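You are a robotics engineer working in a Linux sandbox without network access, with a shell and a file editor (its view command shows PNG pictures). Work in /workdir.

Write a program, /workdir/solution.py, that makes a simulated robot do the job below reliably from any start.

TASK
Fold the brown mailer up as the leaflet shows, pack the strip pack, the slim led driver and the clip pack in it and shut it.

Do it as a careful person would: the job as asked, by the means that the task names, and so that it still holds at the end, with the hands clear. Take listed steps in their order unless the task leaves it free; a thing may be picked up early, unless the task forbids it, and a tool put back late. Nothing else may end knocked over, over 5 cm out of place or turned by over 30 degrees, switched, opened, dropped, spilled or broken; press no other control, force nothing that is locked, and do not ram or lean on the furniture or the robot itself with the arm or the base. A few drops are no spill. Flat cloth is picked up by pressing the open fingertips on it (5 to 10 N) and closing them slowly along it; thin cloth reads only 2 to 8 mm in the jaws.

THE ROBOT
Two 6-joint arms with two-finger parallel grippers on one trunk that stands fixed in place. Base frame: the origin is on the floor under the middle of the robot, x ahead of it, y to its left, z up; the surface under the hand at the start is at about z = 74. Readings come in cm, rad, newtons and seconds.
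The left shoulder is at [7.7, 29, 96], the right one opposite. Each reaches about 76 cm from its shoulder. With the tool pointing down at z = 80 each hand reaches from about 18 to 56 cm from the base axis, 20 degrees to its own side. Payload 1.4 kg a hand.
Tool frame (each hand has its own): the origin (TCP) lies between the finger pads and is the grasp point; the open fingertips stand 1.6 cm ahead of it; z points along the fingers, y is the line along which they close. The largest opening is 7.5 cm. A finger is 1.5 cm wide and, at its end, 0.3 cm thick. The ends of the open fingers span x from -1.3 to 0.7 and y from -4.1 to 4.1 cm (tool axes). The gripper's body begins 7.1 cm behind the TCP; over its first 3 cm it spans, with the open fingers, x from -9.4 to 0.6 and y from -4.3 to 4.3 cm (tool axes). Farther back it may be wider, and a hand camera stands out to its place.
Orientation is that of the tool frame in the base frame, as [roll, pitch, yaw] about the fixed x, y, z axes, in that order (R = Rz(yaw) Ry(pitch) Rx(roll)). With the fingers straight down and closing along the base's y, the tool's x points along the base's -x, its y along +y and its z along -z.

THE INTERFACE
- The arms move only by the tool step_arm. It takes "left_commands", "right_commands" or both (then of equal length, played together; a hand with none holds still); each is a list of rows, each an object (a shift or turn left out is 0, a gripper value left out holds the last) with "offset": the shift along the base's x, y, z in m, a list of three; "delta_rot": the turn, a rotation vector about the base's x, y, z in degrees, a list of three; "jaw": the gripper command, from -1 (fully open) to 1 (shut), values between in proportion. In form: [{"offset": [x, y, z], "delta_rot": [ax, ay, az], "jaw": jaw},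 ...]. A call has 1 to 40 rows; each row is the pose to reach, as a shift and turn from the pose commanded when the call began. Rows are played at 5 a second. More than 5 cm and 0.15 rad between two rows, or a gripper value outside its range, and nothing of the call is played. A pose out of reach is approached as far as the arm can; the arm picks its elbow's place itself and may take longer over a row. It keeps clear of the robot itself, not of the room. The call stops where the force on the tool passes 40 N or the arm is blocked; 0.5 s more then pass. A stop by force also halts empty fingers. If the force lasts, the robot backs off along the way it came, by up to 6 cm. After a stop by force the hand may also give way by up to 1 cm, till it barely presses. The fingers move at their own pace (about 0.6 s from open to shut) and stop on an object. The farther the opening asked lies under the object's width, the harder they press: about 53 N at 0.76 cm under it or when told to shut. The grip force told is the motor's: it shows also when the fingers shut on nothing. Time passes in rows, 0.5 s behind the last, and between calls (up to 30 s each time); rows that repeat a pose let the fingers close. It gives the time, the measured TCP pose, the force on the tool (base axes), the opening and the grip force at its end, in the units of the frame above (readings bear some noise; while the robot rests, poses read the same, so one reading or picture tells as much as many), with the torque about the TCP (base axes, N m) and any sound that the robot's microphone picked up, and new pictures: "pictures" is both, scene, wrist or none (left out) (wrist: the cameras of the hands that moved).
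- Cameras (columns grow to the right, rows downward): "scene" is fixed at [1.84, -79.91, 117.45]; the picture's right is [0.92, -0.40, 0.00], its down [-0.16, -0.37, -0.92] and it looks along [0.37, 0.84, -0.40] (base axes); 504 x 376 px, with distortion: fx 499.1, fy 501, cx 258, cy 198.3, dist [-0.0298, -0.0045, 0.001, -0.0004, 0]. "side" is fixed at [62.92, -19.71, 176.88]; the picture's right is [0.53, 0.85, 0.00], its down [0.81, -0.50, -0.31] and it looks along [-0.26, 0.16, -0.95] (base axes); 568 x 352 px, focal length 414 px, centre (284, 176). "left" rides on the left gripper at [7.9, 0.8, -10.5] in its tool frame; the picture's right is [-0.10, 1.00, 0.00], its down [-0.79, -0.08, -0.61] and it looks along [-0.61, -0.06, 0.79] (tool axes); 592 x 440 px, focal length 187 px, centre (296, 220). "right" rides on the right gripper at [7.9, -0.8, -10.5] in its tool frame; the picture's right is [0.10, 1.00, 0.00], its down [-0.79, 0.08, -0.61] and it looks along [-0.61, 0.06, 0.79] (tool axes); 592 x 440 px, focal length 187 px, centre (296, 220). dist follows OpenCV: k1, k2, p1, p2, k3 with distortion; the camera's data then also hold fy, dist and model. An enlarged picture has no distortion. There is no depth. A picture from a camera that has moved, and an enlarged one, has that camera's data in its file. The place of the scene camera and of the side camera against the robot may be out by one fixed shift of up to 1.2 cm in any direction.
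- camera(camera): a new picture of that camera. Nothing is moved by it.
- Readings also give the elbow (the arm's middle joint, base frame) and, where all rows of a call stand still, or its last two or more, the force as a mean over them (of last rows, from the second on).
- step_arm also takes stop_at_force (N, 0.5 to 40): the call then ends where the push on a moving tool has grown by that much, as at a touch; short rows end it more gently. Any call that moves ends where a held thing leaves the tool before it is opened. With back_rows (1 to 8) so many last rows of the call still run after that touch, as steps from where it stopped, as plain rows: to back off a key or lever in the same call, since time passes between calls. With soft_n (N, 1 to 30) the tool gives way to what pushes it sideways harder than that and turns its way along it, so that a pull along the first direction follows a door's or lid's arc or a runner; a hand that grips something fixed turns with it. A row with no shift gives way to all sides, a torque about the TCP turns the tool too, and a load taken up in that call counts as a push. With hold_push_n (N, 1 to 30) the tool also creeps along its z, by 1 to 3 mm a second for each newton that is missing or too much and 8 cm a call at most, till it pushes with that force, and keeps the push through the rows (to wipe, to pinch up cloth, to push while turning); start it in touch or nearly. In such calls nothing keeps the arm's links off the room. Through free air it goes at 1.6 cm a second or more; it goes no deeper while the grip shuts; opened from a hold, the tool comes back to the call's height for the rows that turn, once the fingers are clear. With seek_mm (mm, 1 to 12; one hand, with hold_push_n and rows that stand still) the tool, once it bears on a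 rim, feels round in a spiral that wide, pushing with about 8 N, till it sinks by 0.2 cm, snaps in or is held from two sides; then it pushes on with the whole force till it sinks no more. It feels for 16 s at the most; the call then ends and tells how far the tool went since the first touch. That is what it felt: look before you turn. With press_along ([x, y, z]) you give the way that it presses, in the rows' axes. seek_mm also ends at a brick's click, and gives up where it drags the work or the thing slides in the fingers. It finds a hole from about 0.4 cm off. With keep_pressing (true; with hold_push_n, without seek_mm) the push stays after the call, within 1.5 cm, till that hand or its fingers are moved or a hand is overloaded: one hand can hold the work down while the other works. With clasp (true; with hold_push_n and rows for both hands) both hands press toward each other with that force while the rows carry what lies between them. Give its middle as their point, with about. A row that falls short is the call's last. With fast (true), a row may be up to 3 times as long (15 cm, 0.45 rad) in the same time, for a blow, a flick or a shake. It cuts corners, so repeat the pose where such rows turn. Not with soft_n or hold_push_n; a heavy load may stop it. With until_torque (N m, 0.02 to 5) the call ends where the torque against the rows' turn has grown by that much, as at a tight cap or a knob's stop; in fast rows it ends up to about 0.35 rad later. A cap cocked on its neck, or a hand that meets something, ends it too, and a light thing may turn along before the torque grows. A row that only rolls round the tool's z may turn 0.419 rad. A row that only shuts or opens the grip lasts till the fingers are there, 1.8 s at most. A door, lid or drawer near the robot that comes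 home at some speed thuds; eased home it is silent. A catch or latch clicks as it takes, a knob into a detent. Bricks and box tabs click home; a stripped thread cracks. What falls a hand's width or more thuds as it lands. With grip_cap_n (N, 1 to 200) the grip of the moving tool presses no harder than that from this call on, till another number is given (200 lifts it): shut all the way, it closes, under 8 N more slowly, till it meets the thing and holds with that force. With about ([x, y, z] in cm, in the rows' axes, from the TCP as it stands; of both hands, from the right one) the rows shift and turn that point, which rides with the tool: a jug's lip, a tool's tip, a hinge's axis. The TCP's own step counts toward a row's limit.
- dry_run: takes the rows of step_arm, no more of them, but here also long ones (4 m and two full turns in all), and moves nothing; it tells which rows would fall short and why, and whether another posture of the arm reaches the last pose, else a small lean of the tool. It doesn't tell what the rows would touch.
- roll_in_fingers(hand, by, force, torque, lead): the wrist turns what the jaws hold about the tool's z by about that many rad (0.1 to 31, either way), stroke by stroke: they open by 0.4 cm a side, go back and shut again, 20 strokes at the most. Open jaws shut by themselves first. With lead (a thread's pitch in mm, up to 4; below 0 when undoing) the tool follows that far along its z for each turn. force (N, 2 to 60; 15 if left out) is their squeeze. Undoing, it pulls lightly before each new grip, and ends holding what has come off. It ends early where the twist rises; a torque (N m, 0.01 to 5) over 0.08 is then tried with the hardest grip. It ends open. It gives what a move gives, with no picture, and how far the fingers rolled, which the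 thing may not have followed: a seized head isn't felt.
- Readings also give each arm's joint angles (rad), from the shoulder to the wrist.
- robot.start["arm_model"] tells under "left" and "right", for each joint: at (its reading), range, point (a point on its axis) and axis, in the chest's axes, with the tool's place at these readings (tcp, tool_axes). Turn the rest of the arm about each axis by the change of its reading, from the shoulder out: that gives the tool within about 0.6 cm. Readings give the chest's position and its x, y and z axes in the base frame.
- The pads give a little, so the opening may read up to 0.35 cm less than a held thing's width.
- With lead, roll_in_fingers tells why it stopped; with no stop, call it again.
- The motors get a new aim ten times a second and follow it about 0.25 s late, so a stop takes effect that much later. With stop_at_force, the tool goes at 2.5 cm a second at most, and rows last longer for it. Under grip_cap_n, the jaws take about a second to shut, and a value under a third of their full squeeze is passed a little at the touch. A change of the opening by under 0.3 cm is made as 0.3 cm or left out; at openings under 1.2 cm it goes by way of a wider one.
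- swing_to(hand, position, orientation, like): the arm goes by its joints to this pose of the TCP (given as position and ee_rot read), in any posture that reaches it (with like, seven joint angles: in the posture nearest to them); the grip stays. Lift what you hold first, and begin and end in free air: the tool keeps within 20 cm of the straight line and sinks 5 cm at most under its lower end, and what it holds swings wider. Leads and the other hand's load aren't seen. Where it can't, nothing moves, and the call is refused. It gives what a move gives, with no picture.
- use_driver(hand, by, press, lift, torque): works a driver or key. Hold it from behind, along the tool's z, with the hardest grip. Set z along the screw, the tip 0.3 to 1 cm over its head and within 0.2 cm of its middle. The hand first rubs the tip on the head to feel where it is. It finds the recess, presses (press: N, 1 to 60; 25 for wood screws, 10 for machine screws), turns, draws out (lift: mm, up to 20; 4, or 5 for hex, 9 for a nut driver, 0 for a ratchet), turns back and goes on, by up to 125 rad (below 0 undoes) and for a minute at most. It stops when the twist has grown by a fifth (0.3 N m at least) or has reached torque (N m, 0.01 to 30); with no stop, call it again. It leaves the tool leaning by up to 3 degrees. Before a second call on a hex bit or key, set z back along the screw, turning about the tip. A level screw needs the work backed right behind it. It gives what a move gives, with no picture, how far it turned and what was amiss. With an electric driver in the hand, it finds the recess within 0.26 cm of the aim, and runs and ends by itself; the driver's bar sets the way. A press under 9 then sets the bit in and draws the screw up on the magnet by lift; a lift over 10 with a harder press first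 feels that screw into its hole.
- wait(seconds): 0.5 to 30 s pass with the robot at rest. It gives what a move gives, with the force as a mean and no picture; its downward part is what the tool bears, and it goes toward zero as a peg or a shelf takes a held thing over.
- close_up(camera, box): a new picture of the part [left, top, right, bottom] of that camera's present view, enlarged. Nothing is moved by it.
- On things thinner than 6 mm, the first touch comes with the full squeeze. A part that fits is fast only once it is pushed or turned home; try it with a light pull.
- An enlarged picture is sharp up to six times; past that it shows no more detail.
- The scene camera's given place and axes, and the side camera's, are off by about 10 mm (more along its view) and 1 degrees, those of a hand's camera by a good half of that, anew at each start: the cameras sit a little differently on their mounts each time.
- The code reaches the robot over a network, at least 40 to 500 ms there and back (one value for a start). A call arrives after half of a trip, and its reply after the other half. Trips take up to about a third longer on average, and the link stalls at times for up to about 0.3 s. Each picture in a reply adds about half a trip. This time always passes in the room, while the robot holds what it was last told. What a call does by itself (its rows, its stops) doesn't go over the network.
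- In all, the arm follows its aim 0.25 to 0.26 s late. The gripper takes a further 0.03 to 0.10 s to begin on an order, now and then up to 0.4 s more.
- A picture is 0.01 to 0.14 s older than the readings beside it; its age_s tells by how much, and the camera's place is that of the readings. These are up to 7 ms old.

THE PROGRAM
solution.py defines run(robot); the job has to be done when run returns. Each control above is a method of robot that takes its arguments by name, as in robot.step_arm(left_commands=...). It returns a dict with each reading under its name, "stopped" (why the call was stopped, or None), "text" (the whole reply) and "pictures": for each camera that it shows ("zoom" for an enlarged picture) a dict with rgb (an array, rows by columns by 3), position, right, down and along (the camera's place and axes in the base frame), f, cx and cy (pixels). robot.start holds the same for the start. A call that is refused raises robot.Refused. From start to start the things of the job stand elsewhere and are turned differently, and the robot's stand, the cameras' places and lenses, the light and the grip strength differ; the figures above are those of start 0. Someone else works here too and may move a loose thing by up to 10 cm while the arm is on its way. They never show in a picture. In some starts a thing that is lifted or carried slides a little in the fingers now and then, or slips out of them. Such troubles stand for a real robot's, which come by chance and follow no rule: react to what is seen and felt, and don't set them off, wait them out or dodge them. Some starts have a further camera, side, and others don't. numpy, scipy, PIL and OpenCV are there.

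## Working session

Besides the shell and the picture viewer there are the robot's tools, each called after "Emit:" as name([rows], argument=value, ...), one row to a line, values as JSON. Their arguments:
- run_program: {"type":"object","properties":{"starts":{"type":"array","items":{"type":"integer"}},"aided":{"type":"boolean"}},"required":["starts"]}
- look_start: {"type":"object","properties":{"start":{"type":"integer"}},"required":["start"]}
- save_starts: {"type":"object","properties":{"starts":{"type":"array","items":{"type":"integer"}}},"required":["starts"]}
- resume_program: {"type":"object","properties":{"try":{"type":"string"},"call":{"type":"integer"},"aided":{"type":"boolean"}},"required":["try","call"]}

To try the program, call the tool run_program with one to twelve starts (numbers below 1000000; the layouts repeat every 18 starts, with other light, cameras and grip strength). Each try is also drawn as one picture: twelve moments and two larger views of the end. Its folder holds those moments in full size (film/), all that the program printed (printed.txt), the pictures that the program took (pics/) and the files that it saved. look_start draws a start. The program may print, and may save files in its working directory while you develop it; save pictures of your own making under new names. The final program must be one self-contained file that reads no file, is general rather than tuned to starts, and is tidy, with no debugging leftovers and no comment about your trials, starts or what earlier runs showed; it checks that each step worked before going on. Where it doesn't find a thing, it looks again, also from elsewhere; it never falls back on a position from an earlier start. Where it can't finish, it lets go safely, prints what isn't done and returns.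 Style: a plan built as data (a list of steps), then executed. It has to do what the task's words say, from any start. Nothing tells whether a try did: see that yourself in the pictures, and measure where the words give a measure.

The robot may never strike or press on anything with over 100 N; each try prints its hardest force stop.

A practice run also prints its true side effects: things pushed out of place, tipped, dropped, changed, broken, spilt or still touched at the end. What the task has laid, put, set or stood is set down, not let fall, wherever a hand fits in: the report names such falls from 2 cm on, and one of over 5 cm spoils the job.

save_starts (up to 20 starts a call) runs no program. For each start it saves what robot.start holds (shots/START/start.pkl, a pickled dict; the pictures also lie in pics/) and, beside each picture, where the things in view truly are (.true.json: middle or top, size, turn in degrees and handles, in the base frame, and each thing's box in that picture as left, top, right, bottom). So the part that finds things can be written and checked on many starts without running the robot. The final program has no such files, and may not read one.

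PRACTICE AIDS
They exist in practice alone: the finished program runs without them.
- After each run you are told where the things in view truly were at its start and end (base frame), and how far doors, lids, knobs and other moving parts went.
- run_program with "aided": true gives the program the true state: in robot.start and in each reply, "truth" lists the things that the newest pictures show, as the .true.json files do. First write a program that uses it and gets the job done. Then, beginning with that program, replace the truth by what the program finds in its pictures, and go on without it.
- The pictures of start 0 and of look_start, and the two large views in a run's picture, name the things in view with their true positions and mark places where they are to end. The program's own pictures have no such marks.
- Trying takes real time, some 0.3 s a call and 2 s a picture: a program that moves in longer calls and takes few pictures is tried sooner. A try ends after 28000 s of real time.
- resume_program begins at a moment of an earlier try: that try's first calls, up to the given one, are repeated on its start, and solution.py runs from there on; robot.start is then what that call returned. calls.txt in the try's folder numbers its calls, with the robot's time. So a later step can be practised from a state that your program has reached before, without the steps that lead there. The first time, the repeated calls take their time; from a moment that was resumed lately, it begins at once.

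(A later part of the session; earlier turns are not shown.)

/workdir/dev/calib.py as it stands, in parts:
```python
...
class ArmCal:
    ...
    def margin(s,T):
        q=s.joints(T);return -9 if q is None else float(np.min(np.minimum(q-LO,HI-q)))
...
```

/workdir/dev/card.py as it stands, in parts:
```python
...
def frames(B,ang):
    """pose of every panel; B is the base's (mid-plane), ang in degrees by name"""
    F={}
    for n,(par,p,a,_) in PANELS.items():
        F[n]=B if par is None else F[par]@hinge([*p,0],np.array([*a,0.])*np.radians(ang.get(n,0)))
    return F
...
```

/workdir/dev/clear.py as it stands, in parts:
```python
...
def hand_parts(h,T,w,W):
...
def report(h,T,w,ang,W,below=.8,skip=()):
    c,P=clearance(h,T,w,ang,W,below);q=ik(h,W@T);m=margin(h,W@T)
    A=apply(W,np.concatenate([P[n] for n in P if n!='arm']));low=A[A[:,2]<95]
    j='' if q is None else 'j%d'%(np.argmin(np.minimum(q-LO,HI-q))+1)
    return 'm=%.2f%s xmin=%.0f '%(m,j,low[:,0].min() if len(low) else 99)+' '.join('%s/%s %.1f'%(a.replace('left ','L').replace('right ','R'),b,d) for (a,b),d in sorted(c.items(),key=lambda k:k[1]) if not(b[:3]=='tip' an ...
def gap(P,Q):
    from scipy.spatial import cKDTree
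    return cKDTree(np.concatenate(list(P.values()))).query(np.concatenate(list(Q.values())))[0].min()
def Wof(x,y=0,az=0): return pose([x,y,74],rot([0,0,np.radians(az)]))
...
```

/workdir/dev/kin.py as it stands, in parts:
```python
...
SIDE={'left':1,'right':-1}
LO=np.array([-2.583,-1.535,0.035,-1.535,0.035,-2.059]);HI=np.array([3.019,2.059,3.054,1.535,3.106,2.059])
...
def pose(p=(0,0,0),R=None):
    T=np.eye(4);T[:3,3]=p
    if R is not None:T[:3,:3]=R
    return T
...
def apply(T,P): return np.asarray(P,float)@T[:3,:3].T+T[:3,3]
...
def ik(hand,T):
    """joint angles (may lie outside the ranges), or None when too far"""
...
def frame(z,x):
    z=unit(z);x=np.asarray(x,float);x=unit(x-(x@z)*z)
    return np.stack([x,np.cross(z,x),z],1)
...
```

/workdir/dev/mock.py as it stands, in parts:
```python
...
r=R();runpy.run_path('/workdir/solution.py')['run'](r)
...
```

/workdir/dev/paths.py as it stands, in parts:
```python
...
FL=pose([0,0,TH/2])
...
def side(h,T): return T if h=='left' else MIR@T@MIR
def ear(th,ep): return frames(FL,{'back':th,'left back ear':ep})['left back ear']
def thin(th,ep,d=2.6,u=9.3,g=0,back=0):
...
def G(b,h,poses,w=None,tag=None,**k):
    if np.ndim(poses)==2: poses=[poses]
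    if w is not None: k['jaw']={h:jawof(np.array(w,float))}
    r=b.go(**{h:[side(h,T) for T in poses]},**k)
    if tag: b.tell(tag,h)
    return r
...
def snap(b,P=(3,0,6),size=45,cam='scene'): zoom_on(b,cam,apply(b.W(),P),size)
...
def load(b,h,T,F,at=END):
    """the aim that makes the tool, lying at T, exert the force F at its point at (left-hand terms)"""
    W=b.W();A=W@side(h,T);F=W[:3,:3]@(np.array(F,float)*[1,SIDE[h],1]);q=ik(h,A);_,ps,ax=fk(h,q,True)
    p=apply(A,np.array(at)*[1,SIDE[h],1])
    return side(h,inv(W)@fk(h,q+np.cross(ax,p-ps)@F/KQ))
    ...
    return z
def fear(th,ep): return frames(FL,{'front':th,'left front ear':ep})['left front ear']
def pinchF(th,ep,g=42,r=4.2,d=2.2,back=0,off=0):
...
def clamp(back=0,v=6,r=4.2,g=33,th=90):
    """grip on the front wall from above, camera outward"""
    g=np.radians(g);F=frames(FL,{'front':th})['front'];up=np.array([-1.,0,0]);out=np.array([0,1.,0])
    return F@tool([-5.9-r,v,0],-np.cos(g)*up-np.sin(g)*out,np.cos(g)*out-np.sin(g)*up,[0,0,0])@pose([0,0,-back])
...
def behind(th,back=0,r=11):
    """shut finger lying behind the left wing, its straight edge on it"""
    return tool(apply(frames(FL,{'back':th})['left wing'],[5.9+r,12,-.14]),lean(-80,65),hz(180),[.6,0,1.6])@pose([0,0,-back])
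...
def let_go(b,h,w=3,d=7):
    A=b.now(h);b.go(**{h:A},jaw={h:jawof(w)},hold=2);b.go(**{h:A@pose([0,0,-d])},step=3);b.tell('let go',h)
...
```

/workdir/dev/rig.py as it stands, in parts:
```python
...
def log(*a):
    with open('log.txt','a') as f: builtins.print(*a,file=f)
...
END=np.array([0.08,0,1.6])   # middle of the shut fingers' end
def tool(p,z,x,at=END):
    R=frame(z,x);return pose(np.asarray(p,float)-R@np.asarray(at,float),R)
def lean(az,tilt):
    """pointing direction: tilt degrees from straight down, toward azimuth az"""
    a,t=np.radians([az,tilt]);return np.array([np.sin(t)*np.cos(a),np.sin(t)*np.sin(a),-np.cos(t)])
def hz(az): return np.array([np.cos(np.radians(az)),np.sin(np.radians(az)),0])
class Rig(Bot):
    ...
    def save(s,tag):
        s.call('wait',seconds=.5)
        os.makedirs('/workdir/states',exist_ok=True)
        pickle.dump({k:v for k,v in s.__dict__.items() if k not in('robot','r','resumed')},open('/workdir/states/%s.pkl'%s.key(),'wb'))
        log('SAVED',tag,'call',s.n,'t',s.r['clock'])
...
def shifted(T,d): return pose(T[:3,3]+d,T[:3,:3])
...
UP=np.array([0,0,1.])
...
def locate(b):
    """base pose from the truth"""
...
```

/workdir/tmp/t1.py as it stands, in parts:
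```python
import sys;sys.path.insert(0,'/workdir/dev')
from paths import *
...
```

```bash
cd /workdir
cat >> dev/paths.py <<'E'
def wingroll(th,gap=.5,s=6.5,rho=4.5,tilt=62,back=89):
    """front fingertip on the wing, rear finger behind the lid; gives pose, opening, the wing's normal"""
    F=frames(FL,{'back':back,'left wing':th});p=apply(F['left wing'],[12.66+s,8.7+rho,-.135-.22*max(0,np.cos(np.radians(th)))])
    rear=apply(F['lid'],[12.66+s,0,-.135])[0]+gap;w=max(0,rear-p[0])
    return tool(p+[w/2,0,0],lean(-90,tilt),UP),w,F['left wing'][:3,2]
def fold_wing(b,h):
    def L(th,gap):
        T,w,n=wingroll(th,gap);F=(.42*th+27)*.0049/.045*n
        if th>90: F[0]=0
        return load(b,h,T,F*.7),w
    S=wingroll(-18)[0]
    G(b,h,[shifted(S,[-4,8,6]),shifted(S,[0,4,2]),S],0,'behind wing',step=3)
    for part in([(0,.6),(20,.6),(45,.6)],[(60,.6),(75,.6),(90,.6)],[(105,.4),(120,.2),(135,.1)],[(150,0),(168,0)]):
        P,w=zip(*[L(*a) for a in part]);G(b,h,P,w,'wing %d'%part[-1][0],step=.8,hold=1);log(b.r[h+'_width'],b.r[h+'_grasp_force'])
    G(b,h,wingroll(170,0)[0],0,'shut');log(b.r[h+'_width'],b.r[h+'_grasp_force'])
    P,w,_=zip(*[wingroll(t,g) for t,g in((150,.2),(125,.4),(100,.6),(70,.8))]);G(b,h,list(P)+[shifted(P[-1],[0,5,3])],list(w)+[w[-1]],'off',step=1.5)
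def take(b,h,T,w=4,d=7):
    G(b,h,T@pose([0,0,-d]),w,step=3);G(b,h,T,w,step=1.5);G(b,h,T,0,'holds',hold=1);log('width',b.r[h+'_width'])
E
cat > tmp/t.py <<'E'
import sys;sys.path.insert(0,'/workdir/dev')
from paths import *
from clear import *
A={'front':90,'back':89,**{h+' '+w:90 for h in SIDE for w in('front ear','back ear','outer','top','inner')}}
for x in(38,40):
  W=Wof(x,0,-3)
  for th in(-18,0,45,90,120,150,170):
    T,w,n=wingroll(th,.5 if th<100 else .1)
    print(x,th,round(w,1),report('left',T,w,{**A,'left wing':max(th,0)},W),round(gap(hand_parts('left',T,w,W),hand_parts('right',side('right',clamp()),0,W)),1))
print(report('left',clamp(),.27,{**A,'left wing':90},W),report('left',clamp(7),4,{**A,'left wing':90},W))
E
python3 tmp/t.py
```

```text
38 -18 0 m=0.46j5 xmin=42  16.9
38 0 0.3 m=0.46j5 xmin=41 Lwing/fin+ -0.1 Lwing/tip+ -0.1 Lwing/fin- 0.5 Lwing/tip- 0.5 16.5
38 45 3.6 m=0.46j5 xmin=40 Lwing/tip+ -0.1 Lwing/fin+ 0.3 14.2
38 90 5.1 m=0.42j6 xmin=38 Lwing/tip+ -0.0 lid/tip- 0.5 Lwing/tip- 0.5 Lwing/fin+ 0.6 lid/fin- 0.7 Lwing/fin- 0.8 10.6
38 120 4.2 m=0.29j6 xmin=38 Lwing/tip+ -0.1 lid/fin- 0.1 Lwing/fin- 0.1 lid/tip- 0.1 Lwing/fin+ 0.5 8.7
38 150 2.6 m=0.21j6 xmin=39 Lwing/tip+ -0.1 lid/fin- 0.1 Lwing/fin- 0.1 lid/tip- 0.1 Lwing/fin+ 0.3 8.1
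38 170 1.1 m=0.18j6 xmin=40 Lwing/tip+ -0.0 lid/fin- 0.0 Lwing/fin- 0.1 lid/tip- 0.1 Lwing/fin+ 0.1 Lwing/tip- 0.7 lid/fin+ 0.8 lid/tip+ 0.8 8.7
40 -18 0 m=0.46j5 xmin=44  16.9
40 0 0.3 m=0.46j5 xmin=43 Lwing/fin+ -0.1 Lwing/tip+ -0.1 Lwing/fin- 0.5 Lwing/tip- 0.5 16.5
40 45 3.6 m=0.46j5 xmin=42 Lwing/tip+ -0.1 Lwing/fin+ 0.3 14.2
40 90 5.1 m=0.43j6 xmin=40 Lwing/tip+ -0.0 lid/tip- 0.5 Lwing/tip- 0.5 Lwing/fin+ 0.6 lid/fin- 0.7 Lwing/fin- 0.8 10.6
40 120 4.2 m=0.31j6 xmin=40 Lwing/tip+ -0.1 lid/fin- 0.1 Lwing/fin- 0.1 lid/tip- 0.1 Lwing/fin+ 0.5 8.7
40 150 2.6 m=0.23j6 xmin=41 Lwing/tip+ -0.1 lid/fin- 0.1 Lwing/fin- 0.1 lid/tip- 0.1 Lwing/fin+ 0.3 8.1
40 170 1.1 m=0.20j6 xmin=42 Lwing/tip+ -0.0 lid/fin- 0.0 Lwing/fin- 0.1 lid/tip- 0.1 Lwing/fin+ 0.1 Lwing/tip- 0.7 lid/fin+ 0.8 lid/tip+ 0.8 8.7
m=0.93j3 xmin=30 front/tip- -0.0 front/fin- -0.0 front/tip+ -0.0 front/fin+ -0.0 Ltop/fin+ 0.6 Linner/fin+ 0.6 Ltop/fin- 0.7 Linner/fin- 0.7 m=0.95j3 xmin=30 
```

```bash
cd /workdir && cat >> dev/paths.py <<'E'
def tuckgrip(th,g=45,cam=1,v=5.5,d=3.6,back=0,lid=0):
    g=np.radians(g);F=frames(FL,{'back':89,'lid':lid,'tuck':th})['tuck'];up=np.array([1.,0,0]);out=np.array([0,1.,0])
    return F@tool([24.15+d,v,0],-np.cos(g)*up-np.sin(g)*out,cam*(np.cos(g)*out-np.sin(g)*up),[0,0,0])@pose([0,0,-back])
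E
cat > tmp/t.py <<'E'
import sys;sys.path.insert(0,'/workdir/dev')
from paths import *
from clear import *
A={'front':90,'back':89,**{h+' '+w:90 for h in SIDE for w in('front ear','back ear','outer','top','inner','wing')}}
W=Wof(40,0,-3)
for cam in(1,-1):
 for g in(20,35,50,65,80):
  print(cam,g,[round(margin('left',W@tuckgrip(th,g,cam,back=bk)),2) for th,bk in((0,6),(0,0),(30,0),(60,0),(90,0),(110,0),(130,0))])
E
python3 tmp/t.py
```

```text
1 20 [-9, 0.07, 1.0, 0.72, -0.05, -0.68, -0.95]
1 35 [0.07, 0.34, 0.93, 0.61, -0.13, -0.69, -0.94]
1 50 [0.29, 0.56, 0.89, 0.56, -0.14, -0.65, -0.89]
1 65 [0.41, 0.45, 0.57, 0.58, -0.1, -0.53, -0.77]
1 80 [0.14, 0.2, 0.28, 0.34, -0.01, -0.32, -0.52]
-1 20 [0.01, 0.17, 0.16, 0.26, -0.14, -0.74, -1.02]
-1 35 [0.23, 0.22, 0.23, 0.32, -0.1, -0.62, -0.92]
-1 50 [0.39, 0.23, 0.25, 0.35, -0.01, -0.46, -0.77]
-1 65 [0.4, 0.17, 0.23, 0.34, 0.11, -0.27, -0.57]
-1 80 [0.14, -0.17, 0.03, 0.25, 0.23, -0.02, -0.25]
```

```bash
cd /workdir && cat > tmp/t.py <<'E'
import sys;sys.path.insert(0,'/workdir/dev')
from paths import *
from clear import *
def mj(T):
    q=ik('left',T)
    if q is None: return '-9'
    m=np.minimum(q-LO,HI-q);return '%.2f(%d)'%(m.min(),m.argmin()+1)
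for x,y,az in((40,0,0),(43,0,0),(43,4,0),(40,6,0),(40,0,-20),(40,0,20)):
 W=Wof(x,y,az)
 for cam,g in((1,50),(1,70),(-1,50),(-1,65),(-1,75)):
  print(x,y,az,cam,g,[mj(W@tuckgrip(th,g,cam,back=bk,lid=l)) for th,bk,l in((0,5,0),(0,0,0),(45,0,0),(90,0,0),(110,0,-8),(120,0,-15))])
E
python3 tmp/t.py
```

```text
40 0 0 1 50 ['0.44(4)', '0.65(4)', '0.75(3)', '-0.16(4)', '-0.44(4)', '-0.47(4)']
40 0 0 1 70 ['0.34(5)', '0.39(5)', '0.58(5)', '-0.10(4)', '-0.30(4)', '-0.32(4)']
40 0 0 -1 50 ['0.29(6)', '0.16(6)', '0.24(6)', '-0.04(4)', '-0.28(4)', '-0.30(4)']
40 0 0 -1 65 ['0.31(6)', '0.07(6)', '0.22(6)', '0.07(4)', '-0.11(4)', '-0.13(4)']
40 0 0 -1 75 ['0.23(5)', '-0.13(6)', '0.14(6)', '0.15(4)', '0.02(4)', '0.01(4)']
43 0 0 1 50 ['0.33(4)', '0.55(4)', '0.85(6)', '-0.07(4)', '-0.34(4)', '-0.37(4)']
43 0 0 1 70 ['0.33(5)', '0.38(5)', '0.56(5)', '-0.01(4)', '-0.21(4)', '-0.22(4)']
43 0 0 -1 50 ['0.31(6)', '0.18(6)', '0.26(6)', '0.05(4)', '-0.18(4)', '-0.21(4)']
43 0 0 -1 65 ['0.32(6)', '0.09(6)', '0.24(6)', '0.16(4)', '-0.02(4)', '-0.03(4)']
43 0 0 -1 75 ['0.23(5)', '-0.09(6)', '0.16(6)', '0.24(4)', '0.11(4)', '0.10(4)']
43 4 0 1 50 ['0.23(4)', '0.47(4)', '0.78(6)', '-0.13(4)', '-0.42(4)', '-0.45(4)']
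43 4 0 1 70 ['0.32(5)', '0.34(5)', '0.46(5)', '-0.04(4)', '-0.27(4)', '-0.29(4)']
43 4 0 -1 50 ['0.33(4)', '0.31(6)', '0.35(6)', '0.03(4)', '-0.22(4)', '-0.25(4)']
43 4 0 -1 65 ['0.40(5)', '0.30(6)', '0.35(6)', '0.14(4)', '-0.06(4)', '-0.09(4)']
43 4 0 -1 75 ['0.23(5)', '0.20(6)', '0.29(5)', '0.22(4)', '0.06(4)', '0.04(4)']
40 6 0 1 50 ['0.27(4)', '0.51(4)', '0.69(3)', '-0.26(4)', '-0.57(4)', '-0.59(4)']
40 6 0 1 70 ['0.31(4)', '0.33(5)', '0.42(5)', '-0.15(4)', '-0.40(4)', '-0.43(4)']
40 6 0 -1 50 ['0.34(4)', '0.38(6)', '0.39(6)', '-0.07(4)', '-0.35(4)', '-0.38(4)']
40 6 0 -1 65 ['0.38(4)', '0.40(6)', '0.42(6)', '0.05(4)', '-0.18(4)', '-0.21(4)']
40 6 0 -1 75 ['0.24(5)', '0.23(5)', '0.25(5)', '0.14(4)', '-0.07(4)', '-0.09(4)']
40 0 -20 1 50 ['-9', '-0.11(4)', '0.52(6)', '-0.02(4)', '-0.35(4)', '-0.38(4)']
40 0 -20 1 70 ['-9', '-0.18(4)', '0.26(5)', '0.11(4)', '-0.25(4)', '-0.29(4)']
40 0 -20 -1 50 ['-9', '0.04(4)', '0.59(5)', '0.18(4)', '-0.12(4)', '-0.16(4)']
40 0 -20 -1 65 ['-9', '-0.00(4)', '0.32(5)', '0.26(5)', '-0.01(4)', '-0.05(4)']
40 0 -20 -1 75 ['-9', '-0.17(4)', '0.16(5)', '0.09(5)', '-0.01(4)', '-0.06(4)']
40 0 20 1 50 ['0.86(5)', '0.91(5)', '0.64(3)', '-0.17(4)', '-0.49(4)', '-0.54(4)']
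40 0 20 1 70 ['0.56(5)', '0.66(5)', '0.47(3)', '-0.24(4)', '-0.44(4)', '-0.46(4)']
40 0 20 -1 50 ['-0.21(6)', '-0.32(6)', '-0.04(6)', '-0.22(4)', '-0.47(4)', '-0.50(4)']
40 0 20 -1 65 ['-0.35(6)', '-0.50(6)', '-0.05(6)', '-0.15(4)', '-0.30(4)', '-0.32(4)']
40 0 20 -1 75 ['-0.56(6)', '-0.70(6)', '-0.11(6)', '-0.08(4)', '-0.17(4)', '-0.17(4)']
```

```bash
cd /workdir && cat >> dev/paths.py <<'E'
def pinchlid(s=9,v=6.7,back=89): return tool(apply(frames(FL,{'back':back})['lid'],[12.66+s,v,0]),lean(-90,62),UP)
def fold_wing(b,h):
    def L(th,gap):
        T,w,n=wingroll(th,gap);F=(.42*th+27)*.0049/.045*n
        if th>90: F[0]=0
        return load(b,h,T,F*.7),w
    S=wingroll(-18)[0]
    G(b,h,[shifted(S,[-2,7,5]),shifted(S,[0,4,2]),S],0,'behind wing',step=3)
    for part in([(0,.6),(20,.6),(45,.6)],[(60,.6),(75,.6),(90,.6)],[(105,.4),(120,.2),(135,.1)],[(150,0),(168,0)]):
        P,w=zip(*[L(*a) for a in part]);G(b,h,P,w,'wing %d'%part[-1][0],step=.8,hold=1);log(b.r[h+'_width'],b.r[h+'_grasp_force'])
    G(b,h,wingroll(170,0)[0],0,'shut');log(b.r[h+'_width'],b.r[h+'_grasp_force'])
def off_wing(b,h):
    P,w,_=zip(*[wingroll(t,g) for t,g in((165,.2),(150,.2),(125,.4),(100,.6),(70,.8))]);G(b,h,list(P)+[shifted(P[-1],[0,5,3])],list(w)+[w[-1]],'off',step=1.5)
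def on_tuck(phi,th,rho,v,off=.135): 
    F=frames(FL,{'back':89,'lid':91-phi,'tuck':th})['tuck'];return apply(F,[24.15+rho,v,-off]),F[:3,2]
def tucksweep(th,x=90,v=1,rho=4.6):
    p,n=on_tuck(91,th,rho,v,.135+.22*np.cos(np.radians(min(th,90))));return tool(p,lean(np.interp(th,[0,110],[-90,-30]),np.interp(th,[0,110],[15,25])),hz(x)),n
E
cat > tmp/t.py <<'E'
import sys;sys.path.insert(0,'/workdir/dev')
from paths import *
from clear import *
A={'front':90,'back':89,**{h+' '+w:90 for h in SIDE for w in('front ear','back ear','outer','top','inner')}}
W=Wof(40,0,-3)
print(report('left',pinchlid(),.27,A,W),'|',report('left',pinchlid()@pose([0,0,-9]),4,A,W))
Tw,w,_=wingroll(170,0);R=hand_parts('right',side('right',Tw),w,W)
for x in(90,-90):
  for th in(-20,0,30,60,90,115):
    T,n=tucksweep(th,x);print(x,th,report('left',T,0,{**A,'left wing':90,'right wing':170,'tuck':max(th,0)},W),round(gap(hand_parts('left',T,0,W),R),1))
print(report('right',side('right',Tw),w,{**A,'left wing':90,'right wing':170,'tuck':115},W))
E
python3 tmp/t.py
```

```text
m=0.32j6 xmin=42 Lwing/fin+ -0.0 Lwing/fin- -0.0 lid/fin- -0.0 lid/fin+ -0.0 lid/tip- -0.0 lid/tip+ -0.0 | m=0.38j4 xmin=43 
90 -20 m=-9.00 xmin=99  5.9
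90 0 m=-9.00 xmin=99 tuck/tip- -0.1 tuck/fin- -0.1 tuck/fin+ 0.2 tuck/tip+ 0.2 6.2
90 30 m=0.15j4 xmin=99 tuck/tip- -0.1 tuck/tip+ 0.1 tuck/fin- 0.1 tuck/fin+ 0.5 6.3
90 60 m=0.48j4 xmin=42 tuck/tip- -0.1 tuck/tip+ -0.0 tuck/fin- 0.4 tuck/fin+ 0.6 5.6
90 90 m=0.71j4 xmin=40 tuck/tip+ -0.1 tuck/tip- -0.1 tuck/fin- 0.6 tuck/fin+ 0.7 5.0
90 115 m=0.83j4 xmin=38 tuck/tip+ -0.1 tuck/tip- -0.1 tuck/fin+ 0.8 tuck/fin- 0.8 4.3
-90 -20 m=-0.01j4 xmin=99 tuck/fin+ 0.8 10.0
-90 0 m=0.07j4 xmin=99 tuck/fin+ -0.1 tuck/tip+ -0.1 tuck/fin- 0.2 tuck/tip- 0.2 10.3
-90 30 m=0.05j6 xmin=99 tuck/tip+ -0.1 tuck/fin+ 0.0 tuck/tip- 0.1 tuck/fin- 0.4 10.0
-90 60 m=0.02j6 xmin=42 tuck/tip+ -0.1 tuck/tip- -0.0 tuck/fin+ 0.2 tuck/fin- 0.4 8.9
-90 90 m=-0.00j6 xmin=40 tuck/tip+ -0.1 tuck/tip- -0.1 tuck/fin+ 0.4 tuck/fin- 0.5 7.4
-90 115 m=-0.01j6 xmin=36 tuck/tip- -0.1 tuck/tip+ -0.1 tuck/fin- 0.6 tuck/fin+ 0.6 6.1
m=0.01j6 xmin=40 lid/fin+ -0.1 Rwing/tip- -0.0 Rwing/fin+ -0.0 lid/tip+ -0.0 Rwing/fin- 0.1 Rwing/tip+ 0.6 tuck/fin- 0.7 lid/fin- 0.8 lid/tip- 0.8
```

```bash
cd /workdir && cat > tmp/t.py <<'E'
import sys;sys.path.insert(0,'/workdir/dev')
from paths import *
from clear import *
def mj(T,h='left'):
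    q=ik(h,T)
    if q is None: return '-9'
    m=np.minimum(q-LO,HI-q);return '%.2f(%d)'%(m.min(),m.argmin()+1)
Ws=[Wof(40,0,-3),Wof(40,0,3),Wof(38,0,0)]
def ts(th,az,tilt,x,v=3,rho=4.6):
    p,n=on_tuck(91,th,rho,v,.135+.22*np.cos(np.radians(min(th,90))));return tool(p,lean(az,tilt),hz(x))
for az,tilt in((-90,35),(-90,50),(-75,35),(-75,50),(-60,45)):
  for x in(180,225,270):
    print(az,tilt,x,[[mj(W@ts(th,az,tilt,x)) for th in(-15,30,70,115)] for W in Ws[:2]])
def wr(th,az,tilt):
    T,w,n=wingroll(th);p=apply(T,END);return tool(p,lean(az,tilt),UP)
for az,tilt in((-90,62),(-90,50),(-90,70),(-85,62),(-95,62)):
    print(az,tilt,[[mj(W@wr(th,az,tilt)) for th in(-18,90,170)] for W in Ws])
E
python3 tmp/t.py
```

```text
-90 35 180 [['-9', '0.28(4)', '0.47(4)', '0.60(4)'], ['0.25(4)', '0.42(4)', '0.59(4)', '0.72(4)']]
-90 35 225 [['0.21(4)', '0.38(4)', '0.54(4)', '0.67(4)'], ['0.38(4)', '0.51(4)', '0.66(4)', '0.79(4)']]
-90 35 270 [['0.19(6)', '0.16(6)', '0.14(6)', '0.14(6)'], ['0.07(6)', '0.04(6)', '0.01(6)', '0.01(6)']]
-90 50 180 [['0.37(4)', '0.54(4)', '0.70(4)', '0.70(5)'], ['0.59(4)', '0.72(4)', '0.74(5)', '0.74(5)']]
-90 50 225 [['0.46(4)', '0.60(4)', '0.69(5)', '0.69(5)'], ['0.66(4)', '0.72(5)', '0.73(5)', '0.73(5)']]
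-90 50 270 [['0.20(6)', '0.17(6)', '0.16(6)', '0.16(6)'], ['0.06(6)', '0.02(6)', '-0.01(6)', '-0.01(6)']]
-75 35 180 [['0.43(4)', '0.56(4)', '0.71(4)', '0.84(4)'], ['0.55(4)', '0.66(4)', '0.79(4)', '0.93(4)']]
-75 35 225 [['0.52(4)', '0.63(4)', '0.77(4)', '0.90(4)'], ['0.64(4)', '0.73(4)', '0.83(6)', '0.83(6)']]
-75 35 270 [['0.18(6)', '0.16(6)', '0.14(6)', '0.14(6)'], ['0.07(6)', '0.03(6)', '0.01(6)', '0.01(6)']]
-75 50 180 [['0.80(5)', '0.81(5)', '0.82(5)', '0.82(5)'], ['0.85(5)', '0.87(5)', '0.88(5)', '0.88(5)']]
-75 50 225 [['0.79(5)', '0.80(5)', '0.80(5)', '0.80(5)'], ['0.84(5)', '0.85(5)', '0.86(6)', '0.86(6)']]
-75 50 270 [['0.21(6)', '0.19(6)', '0.17(6)', '0.17(6)'], ['0.09(6)', '0.06(6)', '0.04(6)', '0.03(6)']]
-60 45 180 [['0.96(4)', '1.03(4)', '1.07(5)', '1.07(5)'], ['1.04(4)', '1.10(4)', '1.13(3)', '1.04(3)']]
-60 45 225 [['0.91(6)', '0.88(6)', '0.87(6)', '0.87(6)'], ['0.81(6)', '0.78(6)', '0.76(6)', '0.76(6)']]
-60 45 270 [['0.21(6)', '0.19(6)', '0.17(6)', '0.17(6)'], ['0.11(6)', '0.08(6)', '0.05(6)', '0.05(6)']]
-90 62 [['0.46(5)', '0.43(6)', '0.20(6)'], ['0.45(6)', '0.22(6)', '0.01(6)'], ['0.45(5)', '0.32(6)', '0.09(6)']]
-90 50 [['0.54(6)', '0.39(6)', '0.23(6)'], ['0.41(6)', '0.24(6)', '0.08(6)'], ['0.48(6)', '0.30(6)', '0.14(6)']]
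-90 70 [['0.32(5)', '0.31(5)', '0.14(6)'], ['0.31(5)', '0.16(6)', '-0.10(6)'], ['0.32(5)', '0.29(6)', '-0.01(6)']]
-85 62 [['0.45(6)', '0.24(6)', '0.02(6)'], ['0.26(6)', '0.04(6)', '-0.15(6)'], ['0.36(6)', '0.13(6)', '-0.08(6)']]
-95 62 [['0.38(4)', '0.46(5)', '0.39(6)'], ['0.46(5)', '0.41(6)', '0.19(6)'], ['0.47(5)', '0.45(5)', '0.27(6)']]
```

```bash
cd /workdir && sed -i 's/def wingroll(th,gap=.5,s=6.5,rho=4.5,tilt=62,back=89)/def wingroll(th,gap=.5,s=6.3,rho=4.5,tilt=52,back=89)/; s/lean(-90,62),UP)$/lean(-90,52),UP)/; s/def pinchlid(s=9,v=6.7/def pinchlid(s=8,v=6.7/' dev/paths.py && cat >> dev/paths.py <<'E'
def tucksweep(th,v=3,rho=4.6):
    p,n=on_tuck(91,th,rho,v);return tool(p,lean(-75,45),hz(180),[np.interp(th,[60,120],[.65,.1]),0,1.6]),n
def fold_tuck(b,h,top=115):
    def L(th):
        T,n=tucksweep(th);return load(b,h,T,.7*(.42*th+27)*.0078/.046*n)
    S=tucksweep(-20)[0]
    G(b,h,[shifted(S,[-2,9,3]),shifted(S,[0,5,3]),S],0,'behind tuck',step=3)
    G(b,h,[L(a) for a in(0,20,40,60)],0,'tuck 60',step=1);G(b,h,[L(a) for a in(80,100,top)],0,'tuck top',step=1,hold=1)
    G(b,h,[tucksweep(a)[0] for a in(100,75,45)]+[shifted(tucksweep(40)[0],[-2,6,5])],0,'off',step=1.5)
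E
cat > solution.py <<'E'
import sys;sys.path.insert(0,'/workdir/dev')
from paths import *
@guarded
def run(b):
    L,R='left','right'
    locate(b)
    G(b,R,shifted(pinchlid()@pose([0,0,-10]),[-8,3,2]),5,step=3)
    take(b,R,pinchlid(),5,10)
    fold_wing(b,L);locate(b)
    let_go(b,R,4,9)
    fold_wing(b,R);off_wing(b,R)
    fold_tuck(b,R)
    off_wing(b,L);locate(b);snap(b,(0,0,10));b.save('flaps')
E
python3 dev/mock.py 353.3
```

```text
mock time 55 []
```

Emit:
resume_program(try="064_start2", call=159, aided=true)

```text
start 2: the program ran to its end; ended at 413 s after 27 calls; force stops 0; side effects: none; picture: runs/065_start2/film.png
truly, at the start (base frame, cm): brown mailer middle [36.3, 6.1, 74.1], turned -97.0 degrees; strip pack middle [26.1, -25.4, 74.8], turned -113.0 degrees; brown mailer inside top [36.7, 6.0, 74.3], turned -97.0 degrees; slim led driver middle [41.6, 39.9, 74.9], turned -89.0 degrees; clip pack middle [58.9, 34.8, 74.8], turned 174.0 degrees; brown mailer right front ear middle [25.9, -4.9, 74.1], turned to -0.0 degrees (shut 90.0, open 0.0); blue plug middle [26.3, 65.8, 74.7], turned -90.0 degrees; brown mailer right outer wall middle [34.8, -7.0, 74.1], turned to -0.0 degrees (shut 90.0, open 0.0); brown mailer right wall top middle [34.4, -10.7, 74.1], turned to 0.0 degrees (shut 90.0, open 0.0); brown mailer right inner wall middle [33.9, -14.3, 74.1], turned to 0.0 degrees (shut 90.0, open 0.0); brown mailer front wall middle [27.2, 7.1, 74.1], turned to 0.0 degrees (shut 90.0, open 0.0); blue test lead middle [40.7, 65.7, 74.3]; brown mailer right back ear middle [44.0, -7.0, 74.1], turned to 0.0 degrees (shut 90.0, open 0.0); brown mailer back wall middle [45.5, 5.0, 74.1], turned to -0.0 degrees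 (shut 90.0, open 0.0); brown mailer left front ear middle [28.7, 19.2, 74.1], turned to -0.0 degrees (shut 90.0, open 0.0); brown mailer right lid wing middle [53.3, -7.2, 74.1], turned to 0.0 degrees (shut 90.0, open 0.0)
truly, at the end (base frame, cm): brown mailer middle [40.8, -0.9, 74.1], turned -93.0 degrees; strip pack middle [25.9, -26.6, 74.8], turned -119.0 degrees; brown mailer inside top [41.2, -0.9, 74.3], turned -93.0 degrees; slim led driver middle [41.6, 39.9, 74.9], turned -89.0 degrees; clip pack middle [58.9, 34.8, 74.8], turned 174.0 degrees; brown mailer left lid wing middle [44.6, 7.0, 86.6], turned to 103.6 degrees (shut 90.0, open 0.0); brown mailer tuck flap middle [44.0, -1.1, 93.8], turned to 58.8 degrees (shut 90.0, open 0.0); brown mailer left wall top middle [41.3, 8.6, 80.8], turned to 93.0 degrees (shut 90.0, open 0.0); brown mailer right lid wing middle [43.7, -9.5, 86.6], turned to 95.3 degrees (shut 90.0, open 0.0); brown mailer left outer wall middle [41.3, 8.9, 77.5], turned to 89.6 degrees (shut 90.0, open 0.0); brown mailer left inner wall middle [41.3, 8.2, 77.5], turned to 86.4 degrees (shut 90.0, open 0.0); brown mailer left front ear middle [38.0, 8.8, 77.4], turned to 89.5 degrees (shut 90.0, open 0.0); brown mailer lid middle [46.6, -1.2, 86.6], turned to 0.5 degrees (shut 90.0, open 0.0); brown mailer right wall top middle [40.3, -10.4, 80.9], turned to 87.7 degrees (shut 90.0, open 0.0); brown mailer back wall middle [46.7, -1.2, 77.5], turned to 90.0 degrees (shut 90.0, open 0.0); brown mailer front wall middle [34.8, -0.6, 77.5], turned to 89.5 degrees (shut 90.0, open 0.0)
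truly, parts that move: brown mailer right front ear turns from 90 (shut) to 0 (open) degrees: -0 at the start, -0 to 89.9 on the way, 89.5 at the end; brown mailer right outer wall turns from 90 (shut) to 0 (open) degrees: -0 at the start, -0 to 90.4 on the way, 89.6 at the end; brown mailer right wall top turns from 90 (shut) to 0 (open) degrees: 0 at the start, 0 to 89.5 on the way, 87.7 at the end; brown mailer right inner wall turns from 90 (shut) to 0 (open) degrees: 0 at the start, 0 to 92.1 on the way, 91.7 at the end; brown mailer front wall turns from 90 (shut) to 0 (open) degrees: 0 at the start, 0 to 89.5 on the way, 89.5 at the end; brown mailer right back ear turns from 90 (shut) to 0 (open) degrees: 0 at the start, 0 to 0 on the way, 0 at the end; brown mailer back wall turns from 90 (shut) to 0 (open) degrees: -0 at the start, -0 to 90 on the way, 90 at the end; brown mailer left front ear turns from 90 (shut) to 0 (open) degrees: -0 at the start, -0 to 92.5 on the way, 89.5 at the end
```

```bash
cd /workdir && ./L 300; ./P zoom 2 1
```

```text
/workdir/runs/065_start2/
state off by [0.0, 0.0, 0.02, -0.02, -0.02, 0.0, 0.01]
resumed /workdir/states/353.3_39.75_8.9_84.74_34.13_-7.76_86.53.pkl
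box at [40.23, 0.17] -3.2
holds #163 t=362.5 right [6.18, -6.72, 15.09] lag [0.02, -0.02, 0.2] F [-2.7, 0.0, 0.8] box [0.1, 0.0, 0.2] -1.0 0 {'Ltop': 93, 'Linner': 86, 'Louter': 90, 'Lfe': 90, 'Lbe': 90, 'Rtop': 88, 'front': 89}
width 0.22
behind wing #164 t=367.6 left [7.73, 13.29, 12.98] lag [-0.12, 0.41, -0.19] F [3.6, 1.5, -1.2] box [0.6, 0.1, 0.2] -1.0 0 {'Ltop': 93, 'Rtop': 88, 'Lbe': 90, 'Louter': 90, 'Linner': 86, 'Rinner': 92, 'Router': 90}
wing 45 #165 t=369.8 left [4.77, 12.41, 13.06] lag [0.32, 0.61, -0.36] F [3.0, 2.6, -0.9] box [-0.5, 0.0, 0.2] 2.0 0 {'Lwing': 36, 'Ltop': 93, 'Rtop': 88, 'Lbe': 90, 'Louter': 90, 'Linner': 86, 'Rinner': 92, 'Router': 90}
3.69 0.1
wing 90 #166 t=371.9 left [4.17, 8.97, 13.32] lag [0.04, 0.58, -0.43] F [4.4, 2.6, -2.5] box [-0.3, -0.1, 0.2] 1.0 0 {'Lwing': 89, 'Ltop': 93, 'Lbe': 90, 'Rtop': 88, 'Louter': 90, 'Linner': 86, 'Lfe': 90, 'Rinner': 92}
5.05 0.0
wing 135 #167 t=374.0 left [4.44, 5.74, 13.47] lag [-0.05, 0.53, -0.21] F [-3.3, 1.2, 0.8] box [-0.0, -0.1, 0.2] 0.0 0 {'Lwing': 134, 'Ltop': 93, 'Rtop': 88, 'Lbe': 90, 'Linner': 86, 'Louter': 90, 'back': 90, 'Lfe': 90}
3.47 0.7
wing 168 #168 t=375.6 left [5.65, 4.6, 13.38] lag [0.03, 0.41, 0.05] F [-4.4, 2.1, 0.1] box [-0.1, -0.1, 0.2] 0.0 0 {'Lwing': 171, 'Ltop': 93, 'Rtop': 88, 'Lbe': 90, 'back': 90, 'Linner': 86, 'Louter': 90, 'Rinner': 92}
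0.96 0.9
shut #169 t=377.0 left [5.65, 4.62, 13.34] lag [-0.09, 0.32, 0.13] F [-4.5, 1.8, 0.9] box [-0.1, -0.1, 0.2] 0.0 0 {'Lwing': 172, 'Ltop': 93, 'Rtop': 88, 'Lbe': 90, 'back': 90, 'Linner': 86, 'Louter': 90, 'Rinner': 92}
0.78 25.5
box at [40.1, 0.09] -2.9
let go #171 t=379.9 right [6.04, -13.84, 20.29] lag [-0.06, -0.08, -0.25] F [0.0, -0.5, -1.1] box [0.1, -0.2, 0.2] 1.0 0 {'Lwing': 172, 'Ltop': 93, 'Lbe': 90, 'back': 90, 'Linner': 86, 'Louter': 90, 'Lfe': 90, 'Rtop': 88}
behind wing #172 t=382.0 right [7.85, -12.88, 13.38] lag [0.0, -0.01, 0.21] F [-0.9, 0.2, 1.6] box [0.2, -0.2, 0.2] 1.0 0 {'Lwing': 172, 'Ltop': 93, 'Rtop': 88, 'Lbe': 90, 'back': 90, 'Linner': 86, 'Louter': 90, 'Router': 90}
wing 45 #173 t=384.4 right [4.74, -12.06, 13.2] lag [0.31, -0.24, -0.24] F [5.7, -3.0, -1.9] box [-0.6, -0.2, 0.2] -2.0 0 {'Lwing': 172, 'Rwing': 40, 'Ltop': 93, 'Rtop': 88, 'Lbe': 90, 'back': 90, 'Linner': 86, 'Router': 90, 'Louter': 90}
3.69 0.1
wing 90 #174 t=386.5 right [4.18, -8.71, 13.37] lag [0.04, -0.29, -0.4] F [0.8, -3.3, -1.2] box [-0.5, -0.2, 0.2] -1.0 0 {'Lwing': 172, 'Rwing': 96, 'Rtop': 88, 'Ltop': 93, 'Lbe': 90, 'Rinner': 92, 'Router': 90, 'back': 90, 'Linner': 86}
5.05 0.0
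wing 135 #175 t=388.6 right [4.46, -5.46, 13.61] lag [-0.04, -0.23, -0.09] F [-2.3, -3.1, 1.4] box [-0.1, -0.3, 0.2] 1.0 0 {'Lwing': 172, 'Rwing': 138, 'Rtop': 88, 'Ltop': 93, 'Lbe': 90, 'Rinner': 92, 'Router': 90, 'back': 90, 'Linner': 86}
3.5 1.1
wing 168 #176 t=390.8 right [5.68, -4.29, 13.38] lag [0.06, -0.09, 0.04] F [2.8, -2.1, -1.0] box [-0.1, -0.2, 0.2] 1.0 0 {'Lwing': 172, 'Rwing': 172, 'Ltop': 93, 'Rtop': 88, 'Lbe': 90, 'back': 90, 'Linner': 86, 'Louter': 90, 'Rinner': 92}
0.96 2.6
shut #177 t=392.3 right [5.64, -4.34, 13.37] lag [-0.1, -0.05, 0.16] F [-0.4, -2.2, 0.9] box [0.0, -0.1, 0.2] -0.0 0 {'Lwing': 172, 'Rwing': 172, 'Ltop': 93, 'Rtop': 88, 'Lbe': 90, 'back': 90, 'Linner': 86, 'Louter': 90, 'Rinner': 92}
0.81 50.7
off #178 t=395.4 right [4.46, -15.41, 16.19] lag [-0.05, 0.02, -0.07] F [0.4, -0.3, -2.2] box [0.2, -0.3, 0.2] 2.0 0 {'Lwing': 172, 'Rwing': 95, 'Ltop': 93, 'Lbe': 90, 'back': 90, 'Linner': 86, 'Louter': 90, 'Rtop': 88, 'Lfe': 90}
behind tuck #179 t=399.7 right [8.48, -3.12, 22.98] lag [-0.08, -0.05, 0.28] F [-3.5, -0.1, 0.1] box [0.2, -0.4, 0.2] 2.0 0 {'Lwing': 172, 'Ltop': 93, 'Lbe': 90, 'back': 90, 'Linner': 86, 'Louter': 90, 'Rwing': 95, 'Lfe': 90, 'front': 89}
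tuck 60 #180 t=402.3 right [3.3, -3.07, 21.0] lag [1.76, 0.72, 1.27] F [6.2, -0.4, 6.2] box [-0.1, -0.3, 0.1] -1.0 0 {'Lwing': 172, 'tuck': 31, 'lid': 5, 'Ltop': 93, 'Rwing': 95, 'Lbe': 90, 'Linner': 86, 'Louter': 90, 'back': 90, 'Lfe': 90, 'front': 89}
tuck top #181 t=404.4 right [3.4, -3.09, 17.11] lag [0.46, 1.16, 1.99] F [-1.2, -4.3, 11.9] box [-0.1, -0.3, 0.3] -1.0 2 {'Lwing': 172, 'tuck': 115, 'lid': 5, 'Rwing': 95, 'Ltop': 93, 'Lbe': 90, 'Linner': 86, 'Louter': 90, 'back': 90, 'Rtop': 88, 'Lfe': 90}
off #182 t=407.8 right [2.06, -9.13, 26.88] lag [0.07, -0.06, -0.23] F [0.4, -0.2, -2.4] box [0.0, -0.5, 0.2] 1.0 0 {'Lwing': 172, 'tuck': 59, 'Ltop': 93, 'Lbe': 90, 'back': 90, 'Linner': 86, 'Louter': 90, 'Lfe': 90, 'Rwing': 95, 'front': 90}
off #183 t=410.7 left [4.45, 15.65, 16.19] lag [-0.07, 0.21, -0.07] F [-0.3, -0.6, -2.8] box [0.7, -1.0, 0.1] -0.0 0 {'Lwing': 104, 'tuck': 59, 'Ltop': 93, 'Rwing': 95, 'Lbe': 90, 'Louter': 90, 'Linner': 86, 'Lfe': 90, 'Rtop': 88, 'back': 90}
box at [40.8, -0.91] -2.9
SAVED flaps call 186 t 412.6
['232_zoom.png']
```

```bash
cd /workdir
cat >> dev/paths.py <<'E'
def lidaxes(alpha,beta=15,cam=-1):
    a,c=np.radians([alpha,beta]);d=np.array([np.sin(a),0,-np.cos(a)]);V=np.array([0,1.,0])
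    return frame(np.cos(c)*d-np.sin(c)*V,cam*(np.cos(c)*V+np.sin(c)*d)),np.array([np.cos(a),0,np.sin(a)])
def on_lid(phi,s,v):
    F=frames(FL,{'back':90,'lid':90-phi})['lid'];return apply(F,[12.66+s,v,-.135]),F[:3,2]
def lidcup(phi,th,alpha,rho=4,v=1,**k):
    """front fingertip on the tuck, rear one on the lid if it reaches it"""
    F=frames(FL,{'back':90,'lid':90-phi,'tuck':th})['tuck'];p=apply(F,[24.15+rho,v,-.135]);R,j=lidaxes(alpha,**k);q,n=on_lid(phi,0,v)
    w=(q-p)@n/(j@n);return pose(p+j*w/2-R@END,R),w,p,F[:3,2]
def finger_at(p,alpha,w,which,**k):
    R,j=lidaxes(alpha,**k);return pose(p-which*j*w/2-R@END,R)
E
cat > tmp/t.py <<'E'
import sys;sys.path.insert(0,'/workdir/dev')
from paths import *
from clear import *
def mj(T,h='left'):
    q=ik(h,T)
    if q is None: return '-9'
    m=np.minimum(q-LO,HI-q);return '%.2f(%d)'%(m.min(),m.argmin()+1)
A={'front':90,'back':90,**{h+' '+w:90 for h in SIDE for w in('front ear','back ear','outer','top','inner','wing')}}
W=Wof(40.8,0,0)
for cam in(1,-1):
 for beta in(0,20):
  print(cam,beta)
  for a in((90,50,0),(75,62,0),(62,75,0),(50,88,2),(42,102,14),(35,114,23),(23,114,32)):
    T,w,p,n=lidcup(*a,cam=cam,beta=beta);print('  ',a,round(w,1),fmt(p,1),report('left',T,w,{**A,'lid':90-a[0],'tuck':a[1]},W,skip=('all',),below=.5))
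E
python3 tmp/t.py
```

```text
1 0
   (90, 50, 0) 3.1 [2.9, 1.0, 21.1] m=-9.00 xmin=99 tuck/fin- 0.5
   (75, 62, 0) 3.7 [-0.9, 1.0, 19.0] m=-9.00 xmin=39 
   (62, 75, 0) 4.5 [-3.4, 1.0, 16.3] m=0.08j4 xmin=36 lid/fin+ 0.4 tuck/fin+ 0.4
   (50, 88, 2) 5.2 [-4.7, 1.0, 13.3] m=0.28j4 xmin=33 
   (42, 102, 14) 4.9 [-4.8, 1.0, 11.2] m=0.61j4 xmin=32 
   (35, 114, 23) 4.5 [-4.4, 1.0, 9.6] m=0.84j4 xmin=30 lid/fin+ 0.5
   (23, 114, 32) 4.7 [-4.7, 1.0, 7.4] m=1.08j5 xmin=27 tuck/fin- 0.5
1 20
   (90, 50, 0) 3.1 [2.9, 1.0, 21.1] m=0.08j4 xmin=44 tuck/fin- 0.3
   (75, 62, 0) 3.7 [-0.9, 1.0, 19.0] m=0.34j4 xmin=39 
   (62, 75, 0) 4.5 [-3.4, 1.0, 16.3] m=0.51j4 xmin=36 lid/fin+ 0.3 tuck/fin+ 0.4
   (50, 88, 2) 5.2 [-4.7, 1.0, 13.3] m=0.68j4 xmin=33 lid/fin+ 0.4
   (42, 102, 14) 4.9 [-4.8, 1.0, 11.2] m=1.01j4 xmin=31 lid/fin+ 0.4 tuck/fin- 0.5
   (35, 114, 23) 4.5 [-4.4, 1.0, 9.6] m=1.08j3 xmin=29 lid/fin+ 0.4 tuck/fin- 0.4
   (23, 114, 32) 4.7 [-4.7, 1.0, 7.4] m=0.90j3 xmin=27 tuck/fin- 0.3 lid/fin+ 0.4
-1 0
   (90, 50, 0) 3.1 [2.9, 1.0, 21.1] m=-0.11j4 xmin=99 tuck/fin+ 0.5
   (75, 62, 0) 3.7 [-0.9, 1.0, 19.0] m=-0.11j6 xmin=39 
   (62, 75, 0) 4.5 [-3.4, 1.0, 16.3] m=-0.14j6 xmin=36 lid/fin- 0.4 tuck/fin- 0.4
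   (50, 88, 2) 5.2 [-4.7, 1.0, 13.3] m=-0.16j6 xmin=33 
   (42, 102, 14) 4.9 [-4.8, 1.0, 11.2] m=-0.22j6 xmin=32 
   (35, 114, 23) 4.5 [-4.4, 1.0, 9.6] m=-0.24j6 xmin=30 lid/fin- 0.5
   (23, 114, 32) 4.7 [-4.7, 1.0, 7.4] m=-0.26j6 xmin=27 tuck/fin+ 0.5
-1 20
   (90, 50, 0) 3.1 [2.9, 1.0, 21.1] m=0.02j6 xmin=44 tuck/fin+ 0.0
   (75, 62, 0) 3.7 [-0.9, 1.0, 19.0] m=-0.02j6 xmin=39 tuck/fin+ 0.3
   (62, 75, 0) 4.5 [-3.4, 1.0, 16.3] m=-0.04j6 xmin=35 lid/fin- 0.2 tuck/fin+ 0.4 tuck/fin- 0.4
   (50, 88, 2) 5.2 [-4.7, 1.0, 13.3] m=-0.06j6 xmin=33 lid/fin- 0.2 tuck/fin+ 0.3
   (42, 102, 14) 4.9 [-4.8, 1.0, 11.2] m=-0.08j6 xmin=32 lid/fin- 0.2 tuck/fin+ 0.3
   (35, 114, 23) 4.5 [-4.4, 1.0, 9.6] m=-0.07j6 xmin=31 lid/fin- 0.2 tuck/fin+ 0.2
   (23, 114, 32) 4.7 [-4.7, 1.0, 7.4] m=-0.06j6 xmin=27 tuck/fin+ 0.2 lid/fin- 0.2
```

```bash
cd /workdir && sed -i 's/def lidaxes(alpha,beta=15,cam=-1)/def lidaxes(alpha,beta=22,cam=1)/' dev/paths.py && cat > solution.py <<'E'
import sys;sys.path.insert(0,'/workdir/dev')
from paths import *
@guarded
def run(b):
    h='left';say=lambda:log('   ',b.r[h+'_width'],b.r[h+'_grasp_force'])
    locate(b)
    def C(phi,th,al,extra=0):
        T,w,p,n=lidcup(phi,th,al);w+=extra;return finger_at(p,al,w,-1),w
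    S,w=C(90,40,0,2)
    G(b,h,[shifted(S,[-2,10,2]),shifted(S,[0,2,1]),S],w,'over',step=3)
    for a in[(88,58,0,2),(75,64,0,1.6),(62,76,0,1.2),(50,88,2,.5),(45,97,9,0),(40,107,17,0),(35,114,23,0)]:
        T,w=C(*a);G(b,h,T,w,str(a),step=.6,hold=1);say()
    b.save('cupped')
    for a in[(30,114,27,0),(24,114,32,0)]:
        T,w=C(*a);G(b,h,T,w,str(a),step=.6,hold=1);say()
    snap(b,(-4,0,7),30)
    s=11.49-4
    G(b,h,[finger_at(on_lid(24,s,1)[0],al,w,1) for al,w in((20,5.4),(0,7.4))],[5.4,7.4],'opened',step=.6,hold=1);b.save('entered')
    for phi in(16,8,0,-4): G(b,h,finger_at(on_lid(phi,s,1)[0],0,7.4,1),7.4,'phi %d'%phi,step=.6,hold=1)
    G(b,h,finger_at(on_lid(0,s,1)[0]+[0,0,6],0,7.4,1),7.4,'up',step=1,hold=1);snap(b,(-4,0,7),30);b.save('shut')
E
python3 dev/mock.py 412.6
```

```text
Traceback (most recent call last):
  File "/workdir/dev/mock.py", line 25, in <module>
    r=R();runpy.run_path('/workdir/solution.py')['run'](r)
          ~~~~~~~~~~~~~~~~~~~~~~~~~~~~~~~~~~~~~~~~~~~~~^^^
  File "/workdir/dev/paths.py", line 32, in run
    try: f(b)
         ~^^^
  File "/workdir/solution.py", line 10, in run
    G(b,h,[shifted(S,[-2,10,2]),shifted(S,[0,2,1]),S],w,'over',step=3)
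    ~^^^^^^^^^^^^^^^^^^^^^^^^^^^^^^^^^^^^^^^^^^^^^^^^^^^^^^^^^^^^^^^^^
  File "/workdir/dev/paths.py", line 24, in G
    r=b.go(**{h:[side(h,T) for T in poses]},**k)
  File "/workdir/dev/rig.py", line 52, in go
    return s.move(step,turn,jaw,hold,opts,**{h:[s.cal[h].told(W@T) for T in w] for h,w in way.items()})
                                                ~~~~~~~~~~~~~^^^^^
  File "/workdir/dev/calib.py", line 33, in told
    def told(s,T): return fk(s.hand,s.joints(T))
                          ~~^^^^^^^^^^^^^^^^^^^^
  File "/workdir/dev/kin.py", line 31, in fk
    T=T@hinge(P[j],A[j]*(q[j]-Q0[j]))
                         ~^^^
TypeError: 'NoneType' object is not subscriptable
```

```bash
cd /workdir && python3 - <<'E'
s=open('solution.py').read()
s=s.replace("T,w,p,n=lidcup(phi,th,al);w+=extra;return finger_at(p,al,w,-1),w","be=np.interp(phi,[50,90],[22,42]);T,w,p,n=lidcup(phi,th,al,v=2,beta=be);w+=extra;return finger_at(p,al,w,-1,beta=be),w").replace(",s,1)",",s,2)").replace("shifted(S,[0,2,1])","shifted(S,[-1,3,1])")
open('solution.py','w').write(s)
E
python3 dev/mock.py 412.6
```

```text
mock time 31 []
```

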